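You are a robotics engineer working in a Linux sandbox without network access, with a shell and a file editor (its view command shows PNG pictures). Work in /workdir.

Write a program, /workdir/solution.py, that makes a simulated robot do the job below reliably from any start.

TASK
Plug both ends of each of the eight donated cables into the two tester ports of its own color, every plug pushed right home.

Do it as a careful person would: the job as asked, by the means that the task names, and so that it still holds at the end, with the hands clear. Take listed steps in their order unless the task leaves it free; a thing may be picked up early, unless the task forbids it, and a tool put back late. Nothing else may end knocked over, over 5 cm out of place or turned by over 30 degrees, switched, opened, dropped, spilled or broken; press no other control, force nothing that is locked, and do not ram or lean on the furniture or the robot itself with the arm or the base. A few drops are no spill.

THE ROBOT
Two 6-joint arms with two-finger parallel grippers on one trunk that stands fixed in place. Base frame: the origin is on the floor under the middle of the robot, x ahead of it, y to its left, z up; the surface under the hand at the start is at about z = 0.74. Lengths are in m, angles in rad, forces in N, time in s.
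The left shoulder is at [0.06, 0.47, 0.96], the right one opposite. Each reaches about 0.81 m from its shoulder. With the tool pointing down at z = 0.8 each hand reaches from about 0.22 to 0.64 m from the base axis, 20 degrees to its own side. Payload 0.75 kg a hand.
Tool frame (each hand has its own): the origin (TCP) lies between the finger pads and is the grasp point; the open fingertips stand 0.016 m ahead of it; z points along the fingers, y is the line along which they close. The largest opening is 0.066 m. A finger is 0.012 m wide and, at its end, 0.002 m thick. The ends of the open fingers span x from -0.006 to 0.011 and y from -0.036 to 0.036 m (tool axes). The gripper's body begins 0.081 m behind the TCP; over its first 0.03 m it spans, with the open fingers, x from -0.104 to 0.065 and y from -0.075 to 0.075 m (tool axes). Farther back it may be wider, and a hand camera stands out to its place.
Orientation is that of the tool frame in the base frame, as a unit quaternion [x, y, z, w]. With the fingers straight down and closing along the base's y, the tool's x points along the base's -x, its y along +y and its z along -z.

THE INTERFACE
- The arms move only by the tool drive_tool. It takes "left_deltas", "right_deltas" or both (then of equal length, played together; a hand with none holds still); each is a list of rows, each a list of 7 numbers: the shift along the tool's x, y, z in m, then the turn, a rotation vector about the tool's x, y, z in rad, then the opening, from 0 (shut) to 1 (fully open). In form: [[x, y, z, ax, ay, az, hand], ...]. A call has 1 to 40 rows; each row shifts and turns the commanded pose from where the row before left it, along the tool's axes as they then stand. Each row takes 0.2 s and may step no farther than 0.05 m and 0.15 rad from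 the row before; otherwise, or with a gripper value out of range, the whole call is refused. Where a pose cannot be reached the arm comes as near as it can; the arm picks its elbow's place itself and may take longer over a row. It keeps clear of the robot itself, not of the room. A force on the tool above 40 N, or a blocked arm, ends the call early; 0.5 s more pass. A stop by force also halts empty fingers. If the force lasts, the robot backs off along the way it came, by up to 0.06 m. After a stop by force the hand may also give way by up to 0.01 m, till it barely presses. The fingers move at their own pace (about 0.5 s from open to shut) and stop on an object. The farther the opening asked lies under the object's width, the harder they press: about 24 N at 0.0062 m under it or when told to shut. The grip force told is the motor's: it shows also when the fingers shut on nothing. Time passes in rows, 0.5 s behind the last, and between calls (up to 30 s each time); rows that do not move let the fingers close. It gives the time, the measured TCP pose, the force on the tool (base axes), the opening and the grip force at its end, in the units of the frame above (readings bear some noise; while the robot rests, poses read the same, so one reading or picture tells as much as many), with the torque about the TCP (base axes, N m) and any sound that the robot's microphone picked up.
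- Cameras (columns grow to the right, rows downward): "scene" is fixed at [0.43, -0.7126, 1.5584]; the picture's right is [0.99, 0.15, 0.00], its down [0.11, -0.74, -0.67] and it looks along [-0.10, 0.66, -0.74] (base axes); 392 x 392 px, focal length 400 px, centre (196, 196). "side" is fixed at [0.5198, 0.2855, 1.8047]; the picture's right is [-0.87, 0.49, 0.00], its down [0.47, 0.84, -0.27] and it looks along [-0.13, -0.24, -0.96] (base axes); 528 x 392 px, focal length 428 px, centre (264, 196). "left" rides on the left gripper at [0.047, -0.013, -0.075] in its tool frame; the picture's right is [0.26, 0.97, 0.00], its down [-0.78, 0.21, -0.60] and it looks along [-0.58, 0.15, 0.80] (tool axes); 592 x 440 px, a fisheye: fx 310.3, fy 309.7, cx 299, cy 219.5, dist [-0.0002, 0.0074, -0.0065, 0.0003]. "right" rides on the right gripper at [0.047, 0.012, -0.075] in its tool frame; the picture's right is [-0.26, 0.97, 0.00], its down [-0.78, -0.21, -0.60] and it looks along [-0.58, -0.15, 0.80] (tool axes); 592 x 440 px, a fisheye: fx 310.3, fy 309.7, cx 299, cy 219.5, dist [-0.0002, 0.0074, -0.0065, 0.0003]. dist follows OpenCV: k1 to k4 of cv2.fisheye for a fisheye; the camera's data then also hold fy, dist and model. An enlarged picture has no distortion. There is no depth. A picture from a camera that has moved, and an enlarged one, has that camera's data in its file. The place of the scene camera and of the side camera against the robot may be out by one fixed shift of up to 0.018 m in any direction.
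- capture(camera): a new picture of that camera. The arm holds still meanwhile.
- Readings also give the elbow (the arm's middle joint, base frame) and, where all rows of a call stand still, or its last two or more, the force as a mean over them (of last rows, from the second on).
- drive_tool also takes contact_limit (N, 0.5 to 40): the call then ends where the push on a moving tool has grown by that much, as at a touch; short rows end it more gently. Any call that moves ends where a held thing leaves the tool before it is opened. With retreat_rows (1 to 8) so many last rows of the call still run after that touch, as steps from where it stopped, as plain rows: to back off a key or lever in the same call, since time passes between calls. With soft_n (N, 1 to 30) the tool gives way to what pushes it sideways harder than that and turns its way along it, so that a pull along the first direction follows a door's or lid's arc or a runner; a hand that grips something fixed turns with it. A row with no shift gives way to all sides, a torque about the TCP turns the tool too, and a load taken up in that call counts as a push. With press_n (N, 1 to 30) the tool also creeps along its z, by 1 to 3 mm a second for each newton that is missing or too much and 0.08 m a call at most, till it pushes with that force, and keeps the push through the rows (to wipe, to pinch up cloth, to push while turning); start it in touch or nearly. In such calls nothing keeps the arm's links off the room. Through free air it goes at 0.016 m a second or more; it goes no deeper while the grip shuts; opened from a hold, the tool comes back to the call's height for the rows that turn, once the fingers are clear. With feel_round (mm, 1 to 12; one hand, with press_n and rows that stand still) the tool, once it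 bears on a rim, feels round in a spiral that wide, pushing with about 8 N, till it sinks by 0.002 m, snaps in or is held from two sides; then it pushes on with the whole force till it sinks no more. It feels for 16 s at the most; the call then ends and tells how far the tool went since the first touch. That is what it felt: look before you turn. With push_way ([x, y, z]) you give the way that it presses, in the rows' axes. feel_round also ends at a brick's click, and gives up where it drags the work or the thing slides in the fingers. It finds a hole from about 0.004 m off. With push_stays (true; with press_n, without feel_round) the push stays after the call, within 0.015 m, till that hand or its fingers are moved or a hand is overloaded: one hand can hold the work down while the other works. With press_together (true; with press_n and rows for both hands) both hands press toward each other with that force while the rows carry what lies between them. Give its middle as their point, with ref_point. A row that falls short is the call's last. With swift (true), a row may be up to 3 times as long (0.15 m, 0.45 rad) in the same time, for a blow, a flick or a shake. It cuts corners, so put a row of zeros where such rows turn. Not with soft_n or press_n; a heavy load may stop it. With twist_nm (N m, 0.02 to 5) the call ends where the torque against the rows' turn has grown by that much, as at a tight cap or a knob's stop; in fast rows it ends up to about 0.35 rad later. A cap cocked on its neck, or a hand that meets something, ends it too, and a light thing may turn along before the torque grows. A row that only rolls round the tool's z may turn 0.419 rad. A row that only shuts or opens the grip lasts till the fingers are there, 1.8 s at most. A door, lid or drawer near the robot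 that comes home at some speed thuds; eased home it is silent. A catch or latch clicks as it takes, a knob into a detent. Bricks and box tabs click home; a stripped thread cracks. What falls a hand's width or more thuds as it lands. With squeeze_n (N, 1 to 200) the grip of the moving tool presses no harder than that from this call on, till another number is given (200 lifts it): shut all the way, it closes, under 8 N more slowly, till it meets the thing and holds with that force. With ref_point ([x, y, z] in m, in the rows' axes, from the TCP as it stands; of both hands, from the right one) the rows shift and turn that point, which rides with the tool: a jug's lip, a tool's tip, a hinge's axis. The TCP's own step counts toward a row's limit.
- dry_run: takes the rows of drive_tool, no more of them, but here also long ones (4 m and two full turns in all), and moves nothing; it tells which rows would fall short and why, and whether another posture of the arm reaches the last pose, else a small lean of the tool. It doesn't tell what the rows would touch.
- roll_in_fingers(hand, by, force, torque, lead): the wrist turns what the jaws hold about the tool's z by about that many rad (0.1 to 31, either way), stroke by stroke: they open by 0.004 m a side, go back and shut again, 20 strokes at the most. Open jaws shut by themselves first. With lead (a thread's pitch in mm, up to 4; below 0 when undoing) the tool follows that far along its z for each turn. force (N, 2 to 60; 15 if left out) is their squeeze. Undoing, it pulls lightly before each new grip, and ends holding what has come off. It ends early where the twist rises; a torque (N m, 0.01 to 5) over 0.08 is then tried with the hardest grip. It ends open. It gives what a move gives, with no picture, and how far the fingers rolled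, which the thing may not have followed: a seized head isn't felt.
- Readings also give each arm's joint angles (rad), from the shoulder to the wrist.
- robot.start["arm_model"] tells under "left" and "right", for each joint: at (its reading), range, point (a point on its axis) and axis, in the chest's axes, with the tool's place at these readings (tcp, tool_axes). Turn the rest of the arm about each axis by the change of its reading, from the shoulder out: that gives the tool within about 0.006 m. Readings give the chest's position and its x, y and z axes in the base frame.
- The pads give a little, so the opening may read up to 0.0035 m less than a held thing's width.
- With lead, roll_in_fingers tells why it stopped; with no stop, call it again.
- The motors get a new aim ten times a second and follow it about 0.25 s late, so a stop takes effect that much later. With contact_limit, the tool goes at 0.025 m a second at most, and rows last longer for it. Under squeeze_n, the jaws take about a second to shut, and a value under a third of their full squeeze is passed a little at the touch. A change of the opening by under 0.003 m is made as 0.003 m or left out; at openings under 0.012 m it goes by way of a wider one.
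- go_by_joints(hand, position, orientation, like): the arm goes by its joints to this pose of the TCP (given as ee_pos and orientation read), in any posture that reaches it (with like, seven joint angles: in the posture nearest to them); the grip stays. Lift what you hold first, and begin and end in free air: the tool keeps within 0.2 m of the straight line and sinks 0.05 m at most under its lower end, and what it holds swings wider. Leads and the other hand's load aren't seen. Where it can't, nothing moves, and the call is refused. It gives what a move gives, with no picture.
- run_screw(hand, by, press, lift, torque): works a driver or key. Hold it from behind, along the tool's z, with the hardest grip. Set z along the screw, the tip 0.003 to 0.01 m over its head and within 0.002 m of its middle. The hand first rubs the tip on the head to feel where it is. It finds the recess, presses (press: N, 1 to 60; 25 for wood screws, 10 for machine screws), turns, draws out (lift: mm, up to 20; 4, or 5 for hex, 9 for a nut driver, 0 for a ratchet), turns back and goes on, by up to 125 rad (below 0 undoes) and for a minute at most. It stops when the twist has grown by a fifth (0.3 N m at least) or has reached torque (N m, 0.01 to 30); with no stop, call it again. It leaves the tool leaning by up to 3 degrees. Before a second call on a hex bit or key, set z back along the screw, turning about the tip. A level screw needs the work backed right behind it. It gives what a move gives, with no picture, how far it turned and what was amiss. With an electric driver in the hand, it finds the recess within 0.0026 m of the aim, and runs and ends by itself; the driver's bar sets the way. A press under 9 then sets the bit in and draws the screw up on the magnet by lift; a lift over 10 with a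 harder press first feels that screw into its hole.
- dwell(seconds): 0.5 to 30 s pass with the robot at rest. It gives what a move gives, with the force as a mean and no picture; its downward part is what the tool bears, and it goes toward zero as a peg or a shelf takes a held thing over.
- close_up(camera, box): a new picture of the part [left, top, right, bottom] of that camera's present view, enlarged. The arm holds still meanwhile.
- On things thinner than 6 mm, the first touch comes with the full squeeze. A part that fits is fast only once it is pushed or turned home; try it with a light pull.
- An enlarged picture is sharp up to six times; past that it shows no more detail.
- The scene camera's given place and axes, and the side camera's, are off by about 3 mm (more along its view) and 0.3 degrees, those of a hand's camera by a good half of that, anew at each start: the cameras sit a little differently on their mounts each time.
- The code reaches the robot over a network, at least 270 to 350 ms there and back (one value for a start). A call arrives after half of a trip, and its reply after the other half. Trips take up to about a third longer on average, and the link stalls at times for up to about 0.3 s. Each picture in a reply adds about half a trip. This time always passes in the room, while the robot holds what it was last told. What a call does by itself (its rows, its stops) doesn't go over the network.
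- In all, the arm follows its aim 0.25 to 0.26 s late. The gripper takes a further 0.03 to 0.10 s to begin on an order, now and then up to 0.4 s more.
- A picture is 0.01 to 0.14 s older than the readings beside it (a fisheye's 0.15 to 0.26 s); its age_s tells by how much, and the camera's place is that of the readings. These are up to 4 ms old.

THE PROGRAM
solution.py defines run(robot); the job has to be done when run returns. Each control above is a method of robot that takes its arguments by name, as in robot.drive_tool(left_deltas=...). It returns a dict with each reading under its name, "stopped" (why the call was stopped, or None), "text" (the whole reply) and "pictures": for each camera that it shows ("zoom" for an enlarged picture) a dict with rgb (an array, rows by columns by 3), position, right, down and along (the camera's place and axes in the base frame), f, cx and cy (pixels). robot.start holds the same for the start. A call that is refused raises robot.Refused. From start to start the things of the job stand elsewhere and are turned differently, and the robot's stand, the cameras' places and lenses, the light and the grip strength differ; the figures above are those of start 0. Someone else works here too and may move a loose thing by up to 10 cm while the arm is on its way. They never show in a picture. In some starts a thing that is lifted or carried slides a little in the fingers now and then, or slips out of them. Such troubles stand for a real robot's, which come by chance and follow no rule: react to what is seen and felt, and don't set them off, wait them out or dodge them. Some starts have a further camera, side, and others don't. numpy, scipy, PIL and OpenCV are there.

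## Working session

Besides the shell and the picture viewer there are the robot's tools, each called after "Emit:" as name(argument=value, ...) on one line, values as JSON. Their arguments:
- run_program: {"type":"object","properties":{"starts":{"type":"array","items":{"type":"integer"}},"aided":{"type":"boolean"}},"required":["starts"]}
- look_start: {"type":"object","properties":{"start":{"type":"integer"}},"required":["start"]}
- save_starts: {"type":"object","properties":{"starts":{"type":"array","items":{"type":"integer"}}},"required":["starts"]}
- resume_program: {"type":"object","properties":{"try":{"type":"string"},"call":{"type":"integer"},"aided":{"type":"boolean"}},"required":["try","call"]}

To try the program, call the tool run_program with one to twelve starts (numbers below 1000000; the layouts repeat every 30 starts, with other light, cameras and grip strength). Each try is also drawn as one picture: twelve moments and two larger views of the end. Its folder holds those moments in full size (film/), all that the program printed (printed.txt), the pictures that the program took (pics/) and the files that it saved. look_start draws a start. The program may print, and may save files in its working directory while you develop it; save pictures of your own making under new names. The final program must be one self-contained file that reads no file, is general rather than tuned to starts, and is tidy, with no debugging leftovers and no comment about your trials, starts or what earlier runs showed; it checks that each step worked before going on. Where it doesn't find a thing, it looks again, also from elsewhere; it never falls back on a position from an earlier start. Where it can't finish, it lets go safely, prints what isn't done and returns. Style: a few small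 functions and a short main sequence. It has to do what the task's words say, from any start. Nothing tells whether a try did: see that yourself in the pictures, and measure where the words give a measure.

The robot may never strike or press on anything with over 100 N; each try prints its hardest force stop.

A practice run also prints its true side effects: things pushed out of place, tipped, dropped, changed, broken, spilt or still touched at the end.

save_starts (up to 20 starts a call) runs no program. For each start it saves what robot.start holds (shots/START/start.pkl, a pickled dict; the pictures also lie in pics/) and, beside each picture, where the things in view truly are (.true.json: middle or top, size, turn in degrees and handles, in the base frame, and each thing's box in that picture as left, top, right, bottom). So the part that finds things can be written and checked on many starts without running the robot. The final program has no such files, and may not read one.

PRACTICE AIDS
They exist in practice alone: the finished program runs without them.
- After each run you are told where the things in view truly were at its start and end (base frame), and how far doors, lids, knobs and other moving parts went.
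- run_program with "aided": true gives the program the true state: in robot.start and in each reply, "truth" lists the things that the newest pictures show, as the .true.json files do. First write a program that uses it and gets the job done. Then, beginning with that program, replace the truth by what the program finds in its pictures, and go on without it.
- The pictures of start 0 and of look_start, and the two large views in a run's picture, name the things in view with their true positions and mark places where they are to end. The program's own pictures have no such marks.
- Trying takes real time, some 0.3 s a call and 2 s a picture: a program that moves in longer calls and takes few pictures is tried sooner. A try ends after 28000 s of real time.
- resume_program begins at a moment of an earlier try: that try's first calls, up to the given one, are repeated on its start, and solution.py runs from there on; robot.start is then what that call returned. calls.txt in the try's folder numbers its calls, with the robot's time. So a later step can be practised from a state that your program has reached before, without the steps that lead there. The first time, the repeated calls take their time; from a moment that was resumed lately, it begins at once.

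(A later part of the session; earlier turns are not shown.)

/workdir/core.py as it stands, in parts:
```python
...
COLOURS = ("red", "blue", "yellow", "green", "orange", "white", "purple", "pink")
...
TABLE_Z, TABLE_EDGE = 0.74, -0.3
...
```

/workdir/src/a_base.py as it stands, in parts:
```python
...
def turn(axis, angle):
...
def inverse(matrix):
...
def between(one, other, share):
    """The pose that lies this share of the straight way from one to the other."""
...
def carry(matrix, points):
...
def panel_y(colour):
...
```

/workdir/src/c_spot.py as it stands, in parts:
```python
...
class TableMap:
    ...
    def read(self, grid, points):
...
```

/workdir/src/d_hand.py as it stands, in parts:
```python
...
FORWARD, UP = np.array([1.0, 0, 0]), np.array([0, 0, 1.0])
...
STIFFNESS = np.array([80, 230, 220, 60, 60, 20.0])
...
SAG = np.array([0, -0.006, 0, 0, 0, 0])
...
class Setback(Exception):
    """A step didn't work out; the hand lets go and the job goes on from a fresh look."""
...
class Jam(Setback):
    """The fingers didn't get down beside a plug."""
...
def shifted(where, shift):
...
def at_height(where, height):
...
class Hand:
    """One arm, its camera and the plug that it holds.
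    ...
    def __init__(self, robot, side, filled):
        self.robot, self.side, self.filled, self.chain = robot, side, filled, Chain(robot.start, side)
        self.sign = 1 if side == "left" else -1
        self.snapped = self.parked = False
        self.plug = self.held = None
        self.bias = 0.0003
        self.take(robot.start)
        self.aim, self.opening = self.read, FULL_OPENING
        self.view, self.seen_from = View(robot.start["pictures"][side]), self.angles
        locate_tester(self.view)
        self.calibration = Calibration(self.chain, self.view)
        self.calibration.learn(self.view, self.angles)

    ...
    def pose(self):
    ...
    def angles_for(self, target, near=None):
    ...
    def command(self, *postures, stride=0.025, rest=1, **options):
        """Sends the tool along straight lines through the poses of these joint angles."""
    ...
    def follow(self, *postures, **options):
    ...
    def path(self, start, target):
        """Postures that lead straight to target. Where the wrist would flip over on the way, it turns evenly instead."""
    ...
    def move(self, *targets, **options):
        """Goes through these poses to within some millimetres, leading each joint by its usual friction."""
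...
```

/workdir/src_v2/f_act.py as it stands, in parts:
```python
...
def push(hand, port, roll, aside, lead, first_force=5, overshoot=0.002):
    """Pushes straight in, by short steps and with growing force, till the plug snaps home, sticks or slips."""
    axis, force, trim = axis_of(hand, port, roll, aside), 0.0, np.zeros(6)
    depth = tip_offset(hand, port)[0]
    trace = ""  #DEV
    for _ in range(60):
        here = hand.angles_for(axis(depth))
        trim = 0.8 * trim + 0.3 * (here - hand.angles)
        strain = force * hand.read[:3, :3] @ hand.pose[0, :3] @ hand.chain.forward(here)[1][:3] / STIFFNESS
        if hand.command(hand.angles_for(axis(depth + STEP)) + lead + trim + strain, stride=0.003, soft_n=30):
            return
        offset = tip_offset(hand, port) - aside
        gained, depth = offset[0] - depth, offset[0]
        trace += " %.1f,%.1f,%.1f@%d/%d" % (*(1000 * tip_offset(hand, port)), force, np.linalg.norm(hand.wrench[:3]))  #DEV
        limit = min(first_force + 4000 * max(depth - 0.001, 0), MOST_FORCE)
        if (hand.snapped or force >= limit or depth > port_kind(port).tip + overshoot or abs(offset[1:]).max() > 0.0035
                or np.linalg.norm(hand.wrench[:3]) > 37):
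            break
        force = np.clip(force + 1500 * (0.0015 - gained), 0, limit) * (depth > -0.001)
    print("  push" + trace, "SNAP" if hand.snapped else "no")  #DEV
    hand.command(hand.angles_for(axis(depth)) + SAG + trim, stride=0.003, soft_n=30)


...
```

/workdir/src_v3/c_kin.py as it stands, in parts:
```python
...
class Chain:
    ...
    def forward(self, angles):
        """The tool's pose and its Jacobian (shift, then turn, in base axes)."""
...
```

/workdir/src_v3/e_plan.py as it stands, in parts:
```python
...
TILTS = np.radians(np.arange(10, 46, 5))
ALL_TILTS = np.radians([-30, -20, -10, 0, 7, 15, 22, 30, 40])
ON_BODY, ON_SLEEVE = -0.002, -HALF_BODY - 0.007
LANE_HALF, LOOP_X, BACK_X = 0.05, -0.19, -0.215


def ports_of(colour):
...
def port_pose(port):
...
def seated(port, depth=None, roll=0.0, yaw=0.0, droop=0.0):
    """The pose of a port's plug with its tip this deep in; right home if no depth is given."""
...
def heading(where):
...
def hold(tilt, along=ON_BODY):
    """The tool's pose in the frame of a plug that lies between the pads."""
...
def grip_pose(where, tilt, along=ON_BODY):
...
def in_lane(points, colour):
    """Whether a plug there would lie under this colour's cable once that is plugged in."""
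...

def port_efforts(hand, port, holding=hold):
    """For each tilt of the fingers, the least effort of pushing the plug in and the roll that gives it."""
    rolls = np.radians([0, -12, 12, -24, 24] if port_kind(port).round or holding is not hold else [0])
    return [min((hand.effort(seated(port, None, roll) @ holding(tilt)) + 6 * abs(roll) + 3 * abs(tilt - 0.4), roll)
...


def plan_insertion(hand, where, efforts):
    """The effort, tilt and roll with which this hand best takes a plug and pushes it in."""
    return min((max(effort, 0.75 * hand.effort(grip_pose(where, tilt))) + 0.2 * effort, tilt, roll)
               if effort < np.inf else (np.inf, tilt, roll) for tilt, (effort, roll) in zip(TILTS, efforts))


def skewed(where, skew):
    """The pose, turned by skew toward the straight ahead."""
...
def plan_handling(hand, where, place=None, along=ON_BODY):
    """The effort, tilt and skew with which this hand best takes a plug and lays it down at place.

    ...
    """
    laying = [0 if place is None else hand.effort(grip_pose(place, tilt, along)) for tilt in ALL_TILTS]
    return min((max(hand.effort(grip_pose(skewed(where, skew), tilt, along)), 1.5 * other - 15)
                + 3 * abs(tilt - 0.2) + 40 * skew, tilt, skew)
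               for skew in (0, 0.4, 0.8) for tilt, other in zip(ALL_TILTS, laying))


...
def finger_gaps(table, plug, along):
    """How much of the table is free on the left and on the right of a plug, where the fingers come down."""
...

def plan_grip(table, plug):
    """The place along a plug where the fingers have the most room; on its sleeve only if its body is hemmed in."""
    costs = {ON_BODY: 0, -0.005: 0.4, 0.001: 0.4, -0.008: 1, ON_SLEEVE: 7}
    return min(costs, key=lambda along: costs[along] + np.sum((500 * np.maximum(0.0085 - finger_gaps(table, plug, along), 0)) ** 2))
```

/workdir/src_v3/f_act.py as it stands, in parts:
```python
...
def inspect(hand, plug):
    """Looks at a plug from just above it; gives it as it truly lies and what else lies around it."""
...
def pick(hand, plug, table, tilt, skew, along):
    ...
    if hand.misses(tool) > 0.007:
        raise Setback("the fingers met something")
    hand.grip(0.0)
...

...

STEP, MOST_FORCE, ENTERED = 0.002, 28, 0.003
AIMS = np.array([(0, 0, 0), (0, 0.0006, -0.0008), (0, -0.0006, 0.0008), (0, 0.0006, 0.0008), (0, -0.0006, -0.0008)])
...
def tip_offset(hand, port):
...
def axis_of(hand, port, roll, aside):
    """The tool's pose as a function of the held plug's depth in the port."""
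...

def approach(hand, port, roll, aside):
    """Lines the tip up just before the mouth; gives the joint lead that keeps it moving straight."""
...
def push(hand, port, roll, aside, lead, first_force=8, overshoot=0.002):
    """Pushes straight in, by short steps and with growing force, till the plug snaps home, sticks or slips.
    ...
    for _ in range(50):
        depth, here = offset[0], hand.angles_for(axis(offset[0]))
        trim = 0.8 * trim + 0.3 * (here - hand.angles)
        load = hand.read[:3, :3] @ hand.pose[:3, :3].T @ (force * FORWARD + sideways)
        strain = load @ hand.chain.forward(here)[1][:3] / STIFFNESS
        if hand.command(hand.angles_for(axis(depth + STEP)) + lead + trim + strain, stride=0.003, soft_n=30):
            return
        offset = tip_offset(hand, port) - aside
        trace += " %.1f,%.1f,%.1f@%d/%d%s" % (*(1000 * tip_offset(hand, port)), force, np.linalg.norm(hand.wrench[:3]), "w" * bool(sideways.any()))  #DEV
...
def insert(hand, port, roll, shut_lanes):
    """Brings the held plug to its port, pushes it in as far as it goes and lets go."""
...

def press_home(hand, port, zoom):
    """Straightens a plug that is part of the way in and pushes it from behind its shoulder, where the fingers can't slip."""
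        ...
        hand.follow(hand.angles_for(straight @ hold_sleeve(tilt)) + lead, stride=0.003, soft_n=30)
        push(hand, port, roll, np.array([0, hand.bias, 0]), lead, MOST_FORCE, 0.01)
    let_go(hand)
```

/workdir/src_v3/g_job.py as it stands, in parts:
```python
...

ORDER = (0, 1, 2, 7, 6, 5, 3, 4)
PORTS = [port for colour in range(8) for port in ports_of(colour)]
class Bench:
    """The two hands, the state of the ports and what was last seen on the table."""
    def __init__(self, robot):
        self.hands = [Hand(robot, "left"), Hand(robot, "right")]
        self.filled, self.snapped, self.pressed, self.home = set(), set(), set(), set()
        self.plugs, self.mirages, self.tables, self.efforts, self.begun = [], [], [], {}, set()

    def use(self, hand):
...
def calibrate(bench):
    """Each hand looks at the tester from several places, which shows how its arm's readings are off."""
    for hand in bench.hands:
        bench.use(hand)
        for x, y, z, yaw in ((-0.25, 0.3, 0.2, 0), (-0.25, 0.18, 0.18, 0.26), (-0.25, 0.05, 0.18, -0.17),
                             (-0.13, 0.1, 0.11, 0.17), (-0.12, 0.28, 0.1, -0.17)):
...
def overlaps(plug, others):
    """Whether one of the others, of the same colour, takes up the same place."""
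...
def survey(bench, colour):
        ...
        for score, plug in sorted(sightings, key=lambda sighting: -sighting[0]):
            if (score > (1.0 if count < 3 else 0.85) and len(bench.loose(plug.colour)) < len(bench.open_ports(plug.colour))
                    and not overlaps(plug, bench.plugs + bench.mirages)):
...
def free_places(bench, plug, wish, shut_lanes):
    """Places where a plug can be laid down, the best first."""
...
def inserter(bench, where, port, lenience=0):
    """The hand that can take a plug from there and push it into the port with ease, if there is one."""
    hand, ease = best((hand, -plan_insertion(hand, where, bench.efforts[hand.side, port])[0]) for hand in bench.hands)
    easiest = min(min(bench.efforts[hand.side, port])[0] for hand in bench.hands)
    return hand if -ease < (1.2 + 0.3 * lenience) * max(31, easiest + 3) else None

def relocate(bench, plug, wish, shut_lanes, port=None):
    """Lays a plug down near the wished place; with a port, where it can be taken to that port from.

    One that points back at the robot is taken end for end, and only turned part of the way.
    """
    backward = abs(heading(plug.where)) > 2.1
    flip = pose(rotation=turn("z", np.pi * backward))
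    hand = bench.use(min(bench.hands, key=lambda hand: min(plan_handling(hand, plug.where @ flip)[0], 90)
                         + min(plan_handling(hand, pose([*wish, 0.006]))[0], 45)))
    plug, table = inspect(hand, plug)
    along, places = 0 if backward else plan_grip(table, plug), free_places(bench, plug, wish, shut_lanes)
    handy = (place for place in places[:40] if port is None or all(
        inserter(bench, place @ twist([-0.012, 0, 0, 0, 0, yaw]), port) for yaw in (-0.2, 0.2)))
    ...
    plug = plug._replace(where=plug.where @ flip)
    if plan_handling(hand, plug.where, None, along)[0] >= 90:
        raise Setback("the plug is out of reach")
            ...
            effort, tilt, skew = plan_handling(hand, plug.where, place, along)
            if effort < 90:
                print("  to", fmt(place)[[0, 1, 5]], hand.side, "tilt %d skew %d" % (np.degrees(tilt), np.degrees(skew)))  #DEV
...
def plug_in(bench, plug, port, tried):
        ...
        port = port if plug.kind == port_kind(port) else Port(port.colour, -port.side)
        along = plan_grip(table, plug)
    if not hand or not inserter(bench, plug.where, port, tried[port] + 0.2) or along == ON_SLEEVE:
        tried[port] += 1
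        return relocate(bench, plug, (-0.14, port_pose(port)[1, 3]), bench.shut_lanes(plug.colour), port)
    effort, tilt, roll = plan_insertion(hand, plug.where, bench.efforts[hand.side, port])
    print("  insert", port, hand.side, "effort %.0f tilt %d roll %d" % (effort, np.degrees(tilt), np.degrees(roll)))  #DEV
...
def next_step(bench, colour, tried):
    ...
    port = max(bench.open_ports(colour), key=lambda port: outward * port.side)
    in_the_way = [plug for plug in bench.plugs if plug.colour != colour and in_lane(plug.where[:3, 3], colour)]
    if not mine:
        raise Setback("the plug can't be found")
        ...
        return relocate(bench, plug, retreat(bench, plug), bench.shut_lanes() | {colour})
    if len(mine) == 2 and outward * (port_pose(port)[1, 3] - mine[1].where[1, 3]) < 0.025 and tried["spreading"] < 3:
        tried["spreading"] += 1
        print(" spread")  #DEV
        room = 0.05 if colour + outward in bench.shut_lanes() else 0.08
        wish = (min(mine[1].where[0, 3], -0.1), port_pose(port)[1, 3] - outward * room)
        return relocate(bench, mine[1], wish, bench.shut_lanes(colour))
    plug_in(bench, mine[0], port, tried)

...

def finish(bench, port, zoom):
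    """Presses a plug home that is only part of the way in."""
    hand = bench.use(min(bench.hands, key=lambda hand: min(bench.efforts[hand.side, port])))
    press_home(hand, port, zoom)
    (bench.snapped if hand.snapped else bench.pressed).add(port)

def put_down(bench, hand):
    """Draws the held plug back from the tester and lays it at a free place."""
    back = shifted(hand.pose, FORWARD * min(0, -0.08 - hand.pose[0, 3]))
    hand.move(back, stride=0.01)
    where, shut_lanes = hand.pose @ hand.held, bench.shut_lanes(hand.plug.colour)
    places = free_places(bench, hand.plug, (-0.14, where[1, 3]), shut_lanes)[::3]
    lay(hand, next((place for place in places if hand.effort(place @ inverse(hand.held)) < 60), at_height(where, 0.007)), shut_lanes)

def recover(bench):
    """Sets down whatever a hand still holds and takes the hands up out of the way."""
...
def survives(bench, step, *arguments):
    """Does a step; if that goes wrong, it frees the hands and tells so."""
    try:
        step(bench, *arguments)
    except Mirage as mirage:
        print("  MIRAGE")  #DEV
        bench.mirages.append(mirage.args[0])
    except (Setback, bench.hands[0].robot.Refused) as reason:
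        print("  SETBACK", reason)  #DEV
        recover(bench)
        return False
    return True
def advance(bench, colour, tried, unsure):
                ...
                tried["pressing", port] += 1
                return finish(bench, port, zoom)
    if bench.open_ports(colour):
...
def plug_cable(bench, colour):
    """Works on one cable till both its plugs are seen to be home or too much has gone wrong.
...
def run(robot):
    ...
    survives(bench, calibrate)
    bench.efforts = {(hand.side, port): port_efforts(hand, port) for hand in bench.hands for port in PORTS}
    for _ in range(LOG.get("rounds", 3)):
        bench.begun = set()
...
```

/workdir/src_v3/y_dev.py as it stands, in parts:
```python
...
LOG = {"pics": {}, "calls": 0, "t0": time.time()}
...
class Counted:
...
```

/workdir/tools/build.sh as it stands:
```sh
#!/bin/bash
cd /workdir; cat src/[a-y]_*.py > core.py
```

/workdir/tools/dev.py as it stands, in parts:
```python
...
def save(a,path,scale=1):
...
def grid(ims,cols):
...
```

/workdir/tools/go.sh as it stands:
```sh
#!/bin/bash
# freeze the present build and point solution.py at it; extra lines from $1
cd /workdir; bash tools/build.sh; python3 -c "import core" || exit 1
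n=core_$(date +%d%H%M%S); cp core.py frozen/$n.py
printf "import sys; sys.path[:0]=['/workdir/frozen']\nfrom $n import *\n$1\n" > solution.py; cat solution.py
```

```bash
cd /workdir && cat > /tmp/sub.py <<'EOF'
def sub(path, old, new, count=1):
    s=open(path).read()
    assert s.count(old)>=1, (path, old)
    assert count!=1 or s.count(old)==1, (path, old, s.count(old))
    open(path,'w').write(s.replace(old,new))
EOF
python3 - <<'EOF'
import sys; sys.path.insert(0,'/tmp')
from sub import sub
P='src/e_plan.py'
sub(P,'''def plan_insertion(hand, where, efforts):
    """The effort, tilt and roll with which this hand best takes a plug and pushes it in."""
    return min((max(effort, 0.75 * hand.effort(grip_pose(where, tilt))) + 0.2 * effort, tilt, roll)
               if effort < np.inf else (np.inf, tilt, roll) for tilt, (effort, roll) in zip(TILTS, efforts))
''','''def grip_effort(hand, where, tilt, along=ON_BODY):
    """The effort of holding a plug on the table; more, the deeper the fingers' flanks reach into the plugs that are in."""
    tool = grip_pose(where, tilt, along)
    points = [port_pose(port)[:3, 3] - x * FORWARD for port in hand.filled for x in np.linspace(0.005, 0.07, 8)]
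    x, y, z = carry(inverse(tool), np.reshape(points, (-1, 3))).T
    return hand.effort(tool) + 3000 * np.minimum(0.031 - 0.42 * z - abs(y), 0.02 - 0.35 * z - abs(x - 0.002)).max(initial=0)


def can_carry(hand, where, place, tilt, along=ON_BODY):
    """Whether the arm keeps a good posture while it turns a plug from one pose to the other."""
    shares = np.linspace(0, 1, int(abs(heading(inverse(where) @ place)) / 0.35) + 2)[1:-1]
    return all(hand.effort(at_height(between(where, place, share), 0.02) @ hold(tilt, along)) < np.inf for share in shares)


def plan_insertion(hand, where, port):
    """The effort, tilt and roll with which this hand best takes a plug and pushes it in."""
    options = sorted((max(effort, 0.75 * grip_effort(hand, where, tilt)) + 0.2 * effort, tilt, roll)
                     for tilt, (effort, roll) in zip(TILTS, hand.efforts[port]) if effort < np.inf)
    return next((option for option in options if option[0] < np.inf and can_carry(hand, where, seated(port, -0.045), option[1])),
                (np.inf, 0, 0))
''')
sub(P,'''    laying = [0 if place is None else hand.effort(grip_pose(place, tilt, along)) for tilt in ALL_TILTS]
    return min((max(hand.effort(grip_pose(skewed(where, skew), tilt, along)), 1.5 * other - 15)
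                + 3 * abs(tilt - 0.2) + 40 * skew, tilt, skew)
               for skew in (0, 0.4, 0.8) for tilt, other in zip(ALL_TILTS, laying))
''','''    laying = [0 if place is None else grip_effort(hand, place, tilt, along) for tilt in ALL_TILTS]
    options = sorted((max(grip_effort(hand, skewed(where, skew), tilt, along), 1.5 * other - 15) + 3 * abs(tilt - 0.2) + 40 * skew, tilt, skew)
                     for skew in (0, 0.4, 0.8) for tilt, other in zip(ALL_TILTS, laying) if other < np.inf)
    return next(((effort, tilt, skew) for effort, tilt, skew in options
                 if effort < HARDEST and (place is None or can_carry(hand, skewed(where, skew), place, tilt, along))), (HARDEST, 0, 0))
''')
sub(P,'''LANE_HALF, LOOP_X, BACK_X = 0.05, -0.19, -0.215
''','''LANE_HALF, LOOP_X, BACK_X = 0.05, -0.19, -0.215
HARDEST = 90
''')
sub(P,'''def port_efforts(''','''def sweeps(plug, other):
    """Whether this plug's cable would drag the other plug along on its way to its lane."""
    way = panel_y(plug.colour) - plug.where[1, 3]
    ahead, aside, _ = carry(inverse(plug.where), other.where[:3, 3])
    return (abs(way) > 0.06 and other.where[0, 3] > LOOP_X and ahead < 0.03 and np.sign(way) * aside > -0.008
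            and way * (panel_y(plug.colour) - other.where[1, 3]) > 0 and abs(heading(plug.where)) < 1.2)


def port_efforts(''')
sub(P,'''def plan_grip(table, plug):
    """The place along a plug where the fingers have the most room; on its sleeve only if its body is hemmed in."""
    costs = {ON_BODY: 0, -0.005: 0.4, 0.001: 0.4, -0.008: 1, ON_SLEEVE: 7}
    return min(costs, key=lambda along: costs[along] + np.sum((500 * np.maximum(0.0085 - finger_gaps(table, plug, along), 0)) ** 2))
''','''def plan_grip(table, plug, jammed):
    """The place along a plug where the fingers have the most room; on its sleeve only if its body is hemmed in."""
    costs = {ON_BODY: 0, -0.005: 0.4, 0.001: 0.4, -0.008: 1, ON_SLEEVE: -100 if jammed else 7}
    for along in costs:
        gaps = finger_gaps(table, plug, along)
        costs[along] += np.sum((500 * np.maximum(0.0085 - gaps, 0)) ** 2 + 15 * (gaps < 0.005))
    return min(costs, key=costs.get)
''')

sub('src/d_hand.py','''        self.bias = 0.0003
''','''        self.bias, self.efforts = 0.0003, {}
''')

A='src/f_act.py'
sub(A,'''raise Setback("the fingers met something")''','''raise Jam(plug)''')
sub(A,'''def approach(hand''','''def strain(hand, force):
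    """How far the joints have to be led for the tool to push with this force."""
    return hand.read[:3, :3] @ hand.pose[:3, :3].T @ force @ hand.chain.forward(hand.angles)[1][:3] / STIFFNESS


def approach(hand''')
sub(A,'''        depth, here = offset[0], hand.angles_for(axis(offset[0]))
        trim = 0.8 * trim + 0.3 * (here - hand.angles)
        load = hand.read[:3, :3] @ hand.pose[:3, :3].T @ (force * FORWARD + sideways)
        strain = load @ hand.chain.forward(here)[1][:3] / STIFFNESS
        if hand.command(hand.angles_for(axis(depth + STEP)) + lead + trim + strain, stride=0.003, soft_n=30):
            return
''','''        depth = offset[0]
        trim = 0.8 * trim + 0.3 * (hand.angles_for(axis(depth)) - hand.angles)
        if hand.command(hand.angles_for(axis(depth + STEP)) + lead + trim + strain(hand, force * FORWARD + sideways), stride=0.003, soft_n=30):
            print("  push" + trace, "SNAP" if hand.snapped else "no", "STOPPED", hand.reply["stopped"])  #DEV
            return
''')
sub(A,'''def press_home(hand, port, zoom):''','''def shove(hand, port, axis, lead):
    """One brisk push of bounded force, for a plug that a slow one doesn't move."""
    goal = hand.angles_for(axis(tip_offset(hand, port)[0] + 0.004)) + lead + strain(hand, SHOVE_FORCE * FORWARD)
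    stopped = hand.command(goal, stride=0.03, rest=2)
    print("  shove", np.round(1000 * tip_offset(hand, port), 1), np.round(hand.wrench[:3]), "SNAP" if hand.snapped else "no", stopped)  #DEV
    if not stopped:
        hand.follow(hand.angles + SAG, stride=0.01, soft_n=30)


def press_home(hand, port, zoom, stubborn):''')
sub(A,'''        push(hand, port, roll, np.array([0, hand.bias, 0]), lead, MOST_FORCE, 0.01)
''','''        aside = np.array([0, hand.bias, 0])
        push(hand, port, roll, aside, lead, MOST_FORCE, 0.01)
        if stubborn and not hand.snapped:
            shove(hand, port, axis_of(hand, port, roll, aside), lead)
''')
sub(A,"STEP, MOST_FORCE, ENTERED = 0.002, 28, 0.003","STEP, ENTERED, MOST_FORCE, SHOVE_FORCE = 0.002, 0.003, 28, 35")

J='src/g_job.py'
sub(J,"ORDER = (0, 1, 2, 7, 6, 5, 3, 4)","ORDER = (0, 1, 2, 7, 6, 3, 5, 4)")
sub(J,'''        self.hands = [Hand(robot, "left"), Hand(robot, "right")]
        self.filled, self.snapped, self.pressed, self.home = set(), set(), set(), set()
        self.plugs, self.mirages, self.tables, self.efforts, self.begun = [], [], [], {}, set()
''','''        self.filled, self.snapped, self.pressed, self.home, self.begun = set(), set(), set(), set(), set()
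        self.plugs, self.mirages, self.jams, self.tables = [], [], [], []
        self.hands = [Hand(robot, side, self.filled) for side in ("left", "right")]
''')
sub(J,"score > (1.0 if count < 3 else 0.85)","score > (0.9 if count < 3 else 0.8)")
sub(J,'''-plan_insertion(hand, where, bench.efforts[hand.side, port])[0])''','''-plan_insertion(hand, where, port)[0])''')
sub(J,'''min(min(bench.efforts[hand.side, port])[0] for hand''','''min(min(hand.efforts[port])[0] for hand''')
sub(J,'''def relocate(bench, plug, wish, shut_lanes, port=None):
    """Lays a plug down near the wished place; with a port, where it can be taken to that port from.

    One that points back at the robot is taken end for end, and only turned part of the way.
    """
    backward = abs(heading(plug.where)) > 2.1
    flip = pose(rotation=turn("z", np.pi * backward))
    hand = bench.use(min(bench.hands, key=lambda hand: min(plan_handling(hand, plug.where @ flip)[0], 90)
                         + min(plan_handling(hand, pose([*wish, 0.006]))[0], 45)))
    plug, table = inspect(hand, plug)
    along, places = 0 if backward else plan_grip(table, plug), free_places(bench, plug, wish, shut_lanes)
''','''def end_for_end(plug):
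    """Whether a plug points back at the robot, and the half turn by which it is then taken."""
    backward = abs(heading(plug.where)) > 2.1
    return backward, pose(rotation=turn("z", np.pi * backward))


def relocate(bench, plug, wish, shut_lanes, port=None):
    """Lays a plug down near the wished place; with a port, where it can be taken to that port from.

    One that points back at the robot is only turned part of the way.
    """
    hand = bench.use(min(bench.hands, key=lambda hand: plan_handling(hand, plug.where @ end_for_end(plug)[1])[0]
                         + min(plan_handling(hand, pose([*wish, 0.006]))[0], 45)))
    plug, table = inspect(hand, plug)
    backward, flip = end_for_end(plug)
    along = 0 if backward else plan_grip(table, plug, overlaps(plug, bench.jams))
    places = free_places(bench, plug, wish, shut_lanes)
''')
sub(J,"if plan_handling(hand, plug.where, None, along)[0] >= 90:","if plan_handling(hand, plug.where, None, along)[0] == HARDEST:")
sub(J,"if effort < 90:","if effort < HARDEST:")
sub(J,"        along = plan_grip(table, plug)\n","        along = plan_grip(table, plug, overlaps(plug, bench.jams))\n")
sub(J,"plan_insertion(hand, plug.where, bench.efforts[hand.side, port])","plan_insertion(hand, plug.where, port)")
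sub(J,'''    in_the_way = [plug for plug in bench.plugs if plug.colour != colour and in_lane(plug.where[:3, 3], colour)]
''','''    in_the_way = [other for other in bench.plugs if other.colour != colour
                  and (in_lane(other.where[:3, 3], colour) or any(sweeps(plug, other) for plug in mine))]
''')
sub(J,'''    if len(mine) == 2 and outward * (port_pose(port)[1, 3] - mine[1].where[1, 3]) < 0.025 and tried["spreading"] < 3:
        tried["spreading"] += 1
        print(" spread")  #DEV
        room = 0.05 if colour + outward in bench.shut_lanes() else 0.08
        wish = (min(mine[1].where[0, 3], -0.1), port_pose(port)[1, 3] - outward * room)
        return relocate(bench, mine[1], wish, bench.shut_lanes(colour))
''','''    x, gap = mine[-1].where[0, 3], outward * (port_pose(port)[1, 3] - mine[-1].where[1, 3])
    if len(mine) == 2 and gap < (0.11 if x > -0.09 else 0.025) and tried["spreading"] < 3:
        tried["spreading"] += 1
        print(" spread")  #DEV
        room = 0.05 if colour + outward in bench.shut_lanes() else max(gap, 0.08)
        return relocate(bench, mine[1], (min(x, -0.125), port_pose(port)[1, 3] - outward * room), bench.shut_lanes(colour))
''')
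sub(J,'''def finish(bench, port, zoom):''','''def finish(bench, port, zoom, stubborn):''')
sub(J,'''min(bench.efforts[hand.side, port])))
    press_home(hand, port, zoom)''','''min(hand.efforts[port])))
    press_home(hand, port, zoom, stubborn)''')
sub(J,"return finish(bench, port, zoom)",'return finish(bench, port, zoom, tried["pressing", port] > 1)')
sub(J,'''def put_down(bench, hand):
    """Draws the held plug back from the tester and lays it at a free place."""
    back = shifted(hand.pose, FORWARD * min(0, -0.08 - hand.pose[0, 3]))
    hand.move(back, stride=0.01)
    where, shut_lanes = hand.pose @ hand.held, bench.shut_lanes(hand.plug.colour)
    places = free_places(bench, hand.plug, (-0.14, where[1, 3]), shut_lanes)[::3]
''','''def put_down(bench, hand, choosy):
    """Draws the held plug back from the tester and lays it at a free place, or else right there."""
    x = hand.pose[0, 3]
    hand.move(shifted(hand.pose, FORWARD * (np.clip(x, TABLE_EDGE + 0.04, -0.08) - x)), stride=0.01)
    where, shut_lanes = hand.pose @ hand.held, bench.shut_lanes(hand.plug.colour)
    places = free_places(bench, hand.plug, (-0.14, where[1, 3]), shut_lanes)[::3] if choosy else []
''')
sub(J,"put_down(bench, hand)\n","put_down(bench, hand, attempt == 0)\n")
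sub(J,'''        print("  SETBACK", reason)  #DEV
        recover(bench)
''','''        print("  SETBACK", "the fingers met something" if isinstance(reason, Jam) else reason)  #DEV
        bench.jams = [reason.args[0]] if isinstance(reason, Jam) and not bench.jams else []
        recover(bench)
''')
sub(J,'''    bench.efforts = {(hand.side, port): port_efforts(hand, port) for hand in bench.hands for port in PORTS}
''','''    for hand in bench.hands:
        hand.efforts = {port: port_efforts(hand, port) for port in PORTS}
''')
EOF
bash tools/build.sh && python3 -c "import core" && cat tools/dev.py && grep -n "jams" src/*.py
```

```text
import json, numpy as np, cv2, glob, pickle
from PIL import Image
np.set_printoptions(precision=4,suppress=True,linewidth=170)
def load(path):
    path=path.replace('.png','')
    d=json.load(open(path+'.json')); d={k:(np.array(v) if isinstance(v,list) else v) for k,v in d.items()}
    d['rgb']=np.array(Image.open(path+'.png').convert('RGB')); return d
def save(a,path,scale=1):
    a=np.asarray(a)
    if a.dtype!=np.uint8: a=np.clip(a*(255 if a.max()<=1.5 else 1),0,255).astype(np.uint8)
    if scale!=1: a=cv2.resize(a,None,fx=scale,fy=scale,interpolation=cv2.INTER_CUBIC if scale>1 else cv2.INTER_AREA)
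    Image.fromarray(a).save(path)
def grid(ims,cols):
    ims=[np.dstack([i]*3) if i.ndim==2 else i for i in ims]
    h=max(i.shape[0] for i in ims); w=max(i.shape[1] for i in ims)
    M=np.zeros((h*((len(ims)+cols-1)//cols),w*cols,3),np.uint8)
    for k,i in enumerate(ims): M[(k//cols)*h:(k//cols)*h+i.shape[0],(k%cols)*w:(k%cols)*w+i.shape[1]]=i
    return M
class _U(pickle.Unpickler):
    def find_class(self, module, name):
        return super().find_class('core' if module.startswith('core') else module, name)
def unpickle(data):
    import io; return _U(io.BytesIO(data)).load()
def folder(run): return sorted(glob.glob('/workdir/runs/%s*'%run))[0]
def log_of(run): return unpickle(open(folder(run)+'/log.pkl','rb').read())
def pictures(run):
    """call number -> (file, log entry)"""
    run=sorted(glob.glob('/workdir/runs/%s*'%run))[0]
    log=unpickle(open(run+'/log.pkl','rb').read())
    files=[f for f in sorted(glob.glob(run+'/pics/*.png'),key=lambda f:int(f.split('/')[-1].split('_')[0])) if not f.split('/')[-1].startswith('000_')]
    keys=sorted(log['pics'])
    if len(files)>len(keys)+3: files=files[-len(keys):]
    return {k:(f,log['pics'][k]) for k,f in zip(keys,files)}
def view_of(entry):
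    import core
    f,e=entry; v=core.View(load(f),e['gains']); v.pose=e['pose']; return v
src/g_job.py:14:        self.plugs, self.mirages, self.jams, self.tables = [], [], [], []
src/g_job.py:119:    along = 0 if backward else plan_grip(table, plug, overlaps(plug, bench.jams))
src/g_job.py:153:        along = plan_grip(table, plug, overlaps(plug, bench.jams))
src/g_job.py:259:        bench.jams = [reason.args[0]] if isinstance(reason, Jam) and not bench.jams else []
```

```bash
cd /workdir && python3 - <<'EOF'
import sys; sys.path.insert(0,'/tmp')
from sub import sub
sub('src/g_job.py','''        step(bench, *arguments)
    except Mirage''','''        step(bench, *arguments)
        bench.jams = []
    except Mirage''')
EOF
ls runs | tr '\n' ' '; grep -l "state_\|resume" runs/*/solution.py | head; cat tools/t_twin.py
```

```text
003_start0 004_start0 005_start0 006_start0 006_start1 007_start0 008_start0 009_start0 009_start7 010_start2 011_start2 012_start2 013_start2 014_start2 015_start2 016_start2 017_start8 018_start8 019_start0 019_start2 019_start3 020_start2 021_start0 021_start1 021_start2 021_start3 021_start5 021_start8 022_start2 023_start0 024_start2 025_start0 025_start3 025_start4 025_start6 026_start0 026_start3 026_start4 026_start6 027_start31 027_start34 027_start35 027_start36 027_start37 027_start39 027_start40 027_start41 027_start42 027_start43 027_start44 027_start45 028_start9 import sys,glob,re
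import numpy as np
C=("red","blue","yellow","green","orange","white","purple","pink")
rows=[]
for pre in sys.argv[1:]:
  for d in sorted(glob.glob('/workdir/runs/%s*'%pre)):
    L=open(d+'/printed.txt').read().splitlines(); col=None; last=None; pend=None; call=0
    for l in L:
        m=re.search(r'^(\w+) t=\d+ call (\d+)',l)
        if m: col=m.group(1); call=int(m.group(2))
        if l.startswith(' survey'):
            ps=[tuple(map(int,x)) for x in re.findall(col[:3]+r'\((-?\d+) (-?\d+) (-?\d+)\)',l)]
            if pend and pend[0]==col and len(ps)==1: rows.append((d[-2:],call,*pend,ps[0]))
            pend=None; last=ps
        m=re.search(r'inspect .*\[\s*(\S+)\s+(\S+)',l)
        if m: at=(float(m.group(1)),float(m.group(2)))
        m=re.search(r'insert Port\(colour=(\d), side=(-?\d)',l)
        if m and last and len(last)==2:
            a,b=sorted(last,key=lambda p:np.hypot(p[0]-at[0],p[1]-at[1]))
            pend=(col,int(m.group(1)),int(m.group(2)),a,b)
        if 'SETBACK' in l: pend=None
for s,call,col,c,side,a,b,n in sorted(rows,key=lambda r:r[3]):
    py=(3.5-c)*90+side*22.5
    f=lambda p:"(%4d %4d %4d)"%(p[0],side*(p[1]-py),side*p[2])
    print(s,"%4d"%call,col[:3],f(a),"twin",f(b),"->",f(n),'!' if n[0]>-45 or abs(n[2])>70 else '')
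```

```bash
cd /workdir && cat >> src/y_dev.py <<'EOF'


def resume(robot):
    """DEV: goes on from a saved state."""
    import zlib, io, sys
    class U(pickle.Unpickler):
        def find_class(self, module, name):
            return super().find_class(__name__ if module.startswith("core") else module, name)
    robot = Counted(robot)
    bench = U(io.BytesIO(zlib.decompress(open(LOG["resume"], "rb").read()))).load()
    LOG["calls"] = int(LOG["resume"].split("_")[-1][:-2])
    bench.jams = []
    for hand in bench.hands:
        hand.robot, hand.filled = robot, bench.filled
        if not hasattr(hand, "efforts"):
            hand.efforts = {port: port_efforts(hand, port) for port in PORTS}
    try:
        for colour in LOG["order"]:
            plug_cable(bench, colour)
        survives(bench, Bench.use, None)
        for port in PORTS:
            if port not in bench.home and port.colour in LOG["order"]:
                print(f"Not done: the {COLOURS[port.colour]} plug in the {'left' if port.side > 0 else 'right'} port isn't home.")
    finally:
        print("cpu %d" % time.process_time())
        print((" " * 100 + "\n") * 40)
        pickle.dump(LOG, open("log.pkl", "wb"))
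EOF
ls runs/027_start36/state_* | tr '\n' ' ' | sed 's/runs.027_start36.//g'; bash tools/go.sh "LOG['resume']='/workdir/runs/027_start36/state_863.z'; LOG['order']=(4,); run=resume"
```

```text
state_1018.z state_1041.z state_1045.z state_1048.z state_1051.z state_1055.z state_1058.z state_1061.z state_1064.z state_1094.z state_1122.z state_1152.z state_1176.z state_1201.z state_1225.z state_1250.z state_1254.z state_1257.z state_1260.z state_1264.z state_1267.z state_1270.z state_1273.z state_130.z state_1302.z state_133.z state_1332.z state_1360.z state_1384.z state_1408.z state_1431.z state_148.z state_189.z state_22.z state_232.z state_235.z state_280.z state_323.z state_326.z state_343.z state_358.z state_39.z state_400.z state_415.z state_451.z state_454.z state_469.z state_493.z state_510.z state_552.z state_590.z state_593.z state_597.z state_613.z state_630.z state_676.z state_722.z state_725.z state_763.z state_804.z state_807.z state_84.z state_863.z state_892.z state_914.z state_943.z state_970.z state_995.z import sys; sys.path[:0]=['/workdir/frozen']
from core_01003205 import *
LOG['resume']='/workdir/runs/027_start36/state_863.z'; LOG['order']=(4,); run=resume
```

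Emit:
resume_program(try="027_start36", call=863)

```text
start 36: the program ran to its end; ended at 1629 s after 147 calls; force stops 6, the hardest at 57 N; side effects: none; picture: runs/029_start36/film.png
truly, at the start (base frame, m): red cable middle [0.329, 0.136, 0.744]; red plug middle [0.423, 0.173, 0.745], turned -74.0 degrees; red plug middle [0.428, 0.128, 0.745], turned -74.0 degrees; blue cable middle [0.25, 0.178, 0.743]; blue plug middle [0.345, 0.201, 0.747], turned -90.0 degrees; blue plug middle [0.352, 0.156, 0.747], turned -90.0 degrees; yellow cable middle [0.314, 0.061, 0.743]; yellow plug middle [0.413, 0.083, 0.746], turned -90.0 degrees; yellow plug middle [0.408, 0.038, 0.746], turned -90.0 degrees; green cable middle [0.343, -0.157, 0.744]; green plug middle [0.439, -0.134, 0.746], turned -89.0 degrees; green plug middle [0.443, -0.178, 0.746], turned -90.0 degrees; orange cable middle [0.295, -0.012, 0.743]; orange plug middle [0.406, 0.003, 0.747], turned -94.0 degrees; orange plug middle [0.397, -0.042, 0.747], turned -94.0 degrees; white cable middle [0.289, -0.206, 0.743]
truly, at the end (base frame, m): red cable middle [0.386, 0.254, 0.771]; red plug middle [0.48, 0.267, 0.792], turned -90.0 degrees; red plug middle [0.479, 0.222, 0.791], turned -90.0 degrees; blue cable middle [0.387, 0.158, 0.774]; blue plug middle [0.482, 0.177, 0.792], turned -90.0 degrees; blue plug middle [0.482, 0.132, 0.792], turned -90.0 degrees; yellow cable middle [0.388, 0.064, 0.775]; yellow plug middle [0.483, 0.088, 0.792], turned -90.0 degrees; yellow plug middle [0.483, 0.042, 0.792], turned -90.0 degrees; green cable middle [0.46, -0.072, 0.788]; green plug middle [0.48, -0.003, 0.792], turned -88.0 degrees; green plug middle [0.48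, -0.047, 0.793], turned -90.0 degrees; orange cable middle [0.388, -0.124, 0.768]; orange plug middle [0.49, -0.092, 0.792], turned -90.0 degrees; orange plug middle [0.488, -0.138, 0.792], turned -90.0 degrees; white cable middle [0.454, -0.154, 0.79]
```

```bash
cd /workdir && sed 's/  */ /g' runs/029_start36/printed.txt | grep -v '^ *$' | cut -c1-520
```

```text
orange t=1385 call 863 real 1849
 port 1 [0. 0. 0. 0. 0. 0.] share 0.00
 port -1 [-2.7 0.3 0.3 -0. 0. -0.5] share 0.29
 askew [-1.8 0.2 -0.5 0. -1.8 0.6] [28.2 0.6 0.9] share 0.28
 press width 5.3 tilt 25 [-0.2 -0.5 -0.2 0.1 0. 0.1]
 push 28.3,-0.3,-1.2@0/13 28.3,0.1,-1.5@2/13 28.4,0.0,-1.5@4/9 28.3,0.0,-1.5@6/15 28.2,0.0,-1.5@9/12 28.3,0.2,-1.6@11/19 28.3,0.2,-1.5@13/17 28.3,0.2,-1.6@15/18 28.4,0.3,-1.6@18/23 28.4,0.4,-1.5@20/23 28.5,0.5,-1.5@22/25 28.6,0.5,-1.5@24/30 30.1,0.3,-1.1@26/28 SNAP
orange t=1431 call 890 real 1926
 survey 2 ora(-196 67 97)
 fits [0.93 0.87]
 inspect large jack [-198.1 65.5 7.4 0. -0. 98.4] share 0.93
 insert Port(colour=4, side=1) right effort 29 tilt 29 roll 0
 at grip [ 0.2 -0.4 -0.3 0.1 -0.1 0. ] None
 width 13.6 of 14.7 along -2.0 gaps [12. 12.]
 measure [-0.1 0.4 0.9 0. -0.6 -0. ] share 0.38
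 even path [ 0.96 0.61 1.7 0.67 0.57 -1.32] [ 1.23 0.51 1.89 -0.8 0.74 1.81]
 measure [-0.4 0.5 -0.2 -0. 2.6 -0. ] share 0.35
 near [-2. -0.3 0.1]
 push 0.1,-0.1,-0.4@0/10 2.0,0.8,-0.4@0/11 2.9,0.5,-0.4@0/10 4.4,0.5,-0.7@0/5 5.4,0.1,-0.8@0/10 6.3,0.4,-0.7@1/11 8.5,0.1,-0.6@2/11 9.6,0.3,-0.8@1/11 10.1,0.3,-0.8@2/12 10.8,0.5,-0.8@3/11 11.9,0.4,-0.7@4/15 12.1,0.3,-0.7@5/14 12.5,0.5,-0.8@7/16 15.9,0.3,-0.2@9/12 17.7,0.5,-0.6@6/14 17.8,0.5,-0.6@5/13 18.1,0.6,-0.7@7/19 18.3,0.7,-0.6@9/17 19.1,0.7,-0.4@11/15 19.3,0.9,-0.3@12/19 19.5,1.0,-0.3@14/25 19.7,1.0,-0.4@16/24 20.2,1.0,-0.4@18/29 24.6,1.1,0.5@19/22 26.4,0.7,0.5@15/23 26.5,0.8,0.5@15/26 27.1,1.0,0.5@17/28 29.1
orange t=1524 call 946 real 2233
 port 1 [-0.5 -0. 0.5 -0. 0.1 -0. ] share 0.26
 port -1 [-2.6 0.1 0.3 -0. 0. -0.1] share 0.29
 askew [-2.4 0. -0.1 -0.6 -0. 0.1] [27.6 0.1 -0.1] share 0.29
 press width 4.9 tilt 25 [ 0.2 -0.5 0.2 0.1 -0.1 -0. ]
 push 27.5,-0.3,-1.4@0/14 27.9,-0.5,-1.3@2/13 27.9,-0.2,-1.2@3/15 28.0,0.0,-1.3@6/14 28.0,0.3,-1.2@8/16 28.0,0.6,-1.2@10/20 27.9,0.5,-1.3@12/20 27.9,0.5,-1.4@15/20 27.9,0.6,-1.4@17/26 28.5,0.8,-1.5@19/24 28.7,1.0,-1.6@20/31 28.8,0.7,-1.7@22/32 29.1,0.7,-1.5@25/30 29.3,1.1,-1.2@26/32 29.6,1.3,-1.3@28/34 no
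 shove [29.7 0.1 -1.8] [-1. -1. 3.] no stopped in row 5 (right hand): the force on the tool passed its limit at 54 N (the readings are from after the stop); the commanded pose is now the measured one
orange t=1574 call 977 real 2331
 port 1 [-0.7 0.4 0.5 -0. 0.1 -0.8] share 0.26
 port -1 [-2.2 0.4 0.3 0. 0.1 -2. ] share 0.30
 askew [-1.5 0.4 -0.3 -0. -1. -0.3] [28.5 0.2 0.4] share 0.28
 press width 5.1 tilt 25 [-0.1 0.1 0.6 0. 0.3 0.3]
 push 28.8,-0.1,-1.4@0/10 28.8,-0.1,-1.5@2/13 28.8,0.1,-1.7@4/9 28.9,0.3,-1.8@6/12 28.9,0.4,-1.9@8/12 29.0,0.4,-1.8@11/14 29.0,0.7,-1.8@13/16 29.0,0.4,-1.9@15/18 29.1,0.9,-1.9@17/23 29.1,0.4,-1.8@19/24 29.2,0.7,-1.8@22/22 29.3,0.8,-1.8@24/28 29.4,0.9,-1.7@26/28 29.8,0.7,-1.6@28/34 30.0,0.5,-1.5@28/34 no
 shove [30.7 -0.2 -1.3] [2. 0. 2.] no stopped in row 5 (right hand): the force on the tool passed its limit at 40 N (the readings are from after the stop); the commanded pose is now the measured one
orange t=1621 call 1006 real 2410
 port 1 [-0.8 0.2 0.4 -0. 0.1 -0.5] share 0.26
 port -1 [-2.4 0.2 0.3 -0. 0. -0.3] share 0.29
Not done: the orange plug in the right port isn't home.
cpu 12
```

```bash
cd /workdir && cat tools/pics.py; ls runs/029_start36/pics | tr '\n' ' '
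```

```text
"""usage: pics.py run first-last|a,b,c [zoom|full|all] [cols] [height] -> v/a.png"""
import sys; sys.path[:0]=['/workdir','/workdir/tools']
from dev import *
import core
P=pictures(sys.argv[1]); want=set()
for part in sys.argv[2].split(','):
    a=[int(x) for x in part.split('-')]; want|=set(range(a[0],a[-1]+1))
which=sys.argv[3] if len(sys.argv)>3 else 'all'; cols=int(sys.argv[4]) if len(sys.argv)>4 else 4; h=int(sys.argv[5]) if len(sys.argv)>5 else 300
ims=[]
for n,(f,e) in P.items():
    if n in want and (which=='all' or (which=='zoom')==('zoom' in f)):
        im=np.array(Image.open(f).convert('RGB')); k=h/im.shape[0]; im=cv2.resize(im,None,fx=k,fy=k,interpolation=cv2.INTER_AREA)
        for kind,where,col in e.get('draw',[]):
            for p in core.outline(view_of((f,e)),kind,where,60)[1]: cv2.circle(im,(int(p[0]*k),int(p[1]*k)),1,col,-1)
        cv2.putText(im,str(n),(3,15),0,0.5,(0,255,255),1); ims.append(im)
save(grid(ims,cols),'v/a.png'); print(len(ims))
1015_right.json 1015_right.png 1016_zoom.json 1016_zoom.png 1018_right.json 1018_right.png 1019_zoom.json 1019_zoom.png 1047_right.json 1047_right.png 1048_zoom.json 1048_zoom.png 1050_right.json 1050_right.png 1051_zoom.json 1051_zoom.png 1076_right.json 1076_right.png 1077_zoom.json 1077_zoom.png 930_right.json 930_right.png 931_zoom.json 931_zoom.png 933_right.json 933_right.png 934_zoom.json 934_zoom.png 958_right.json 958_right.png 960_right.json 960_right.png 962_right.json 962_right.png 963_zoom.json 963_zoom.png 970_zoom.json 970_zoom.png 973_right.json 973_right.png 974_zoom.json 974_zoom.png 976_right.json 976_right.png 
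```

View /workdir/runs/029_start36/film.png

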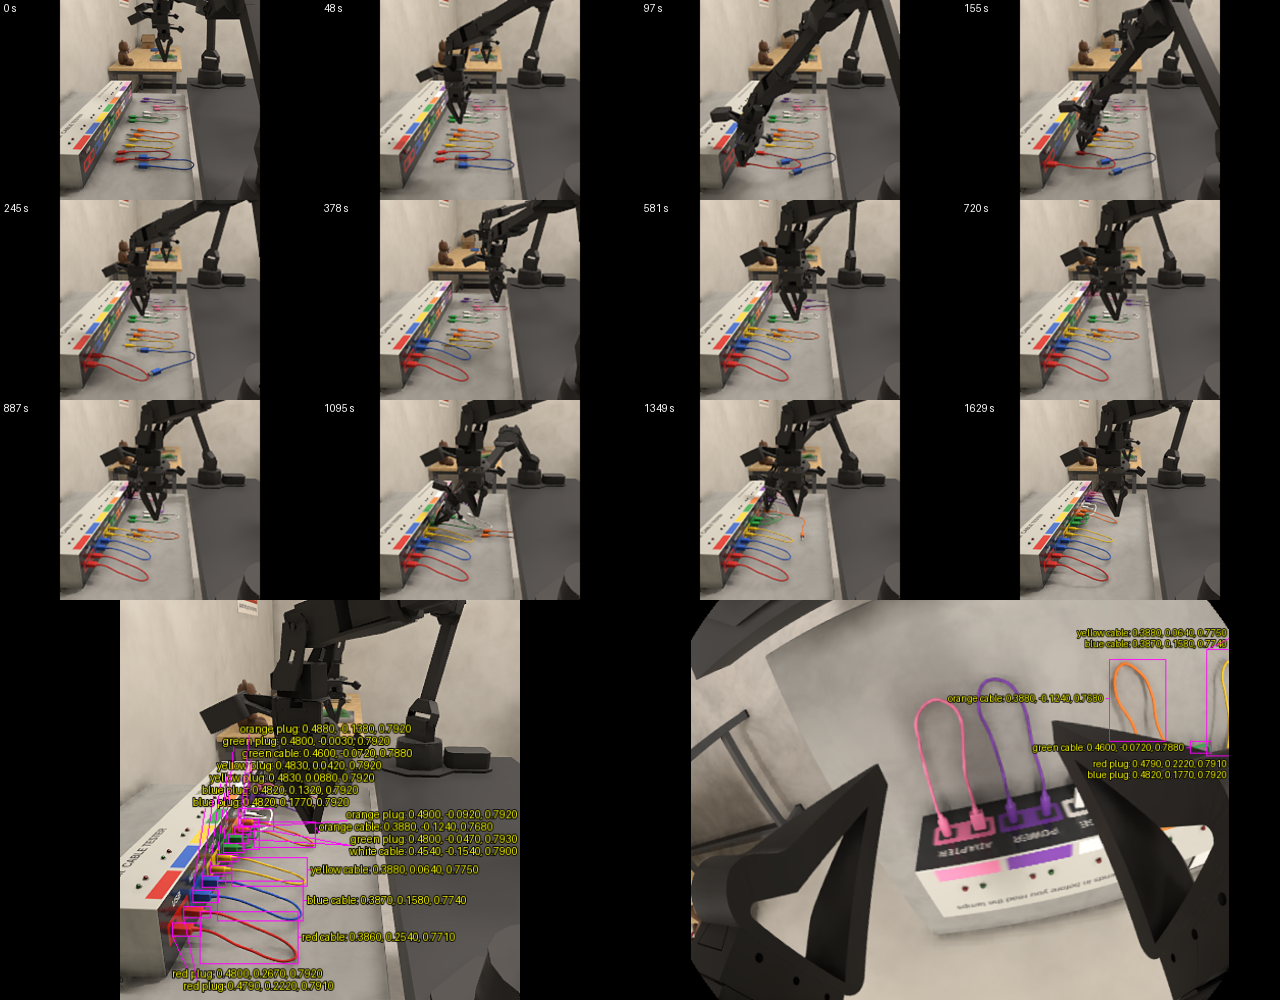

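```bash
cd /workdir && python3 - <<'EOF'
import sys; sys.path[:0]=['/workdir','/workdir/tools']
from dev import *
fs=['930_right','931_zoom','934_zoom','1015_right','1016_zoom','1077_zoom']
ims=[cv2.resize(load('runs/029_start36/pics/'+f)['rgb'],None,fx=1,fy=1) for f in fs]
ims=[cv2.resize(i,None,fx=420/i.shape[0],fy=420/i.shape[0],interpolation=cv2.INTER_AREA) for i in ims]
save(grid(ims,3),'v/a.png')
EOF
```

```text
(no output)
```

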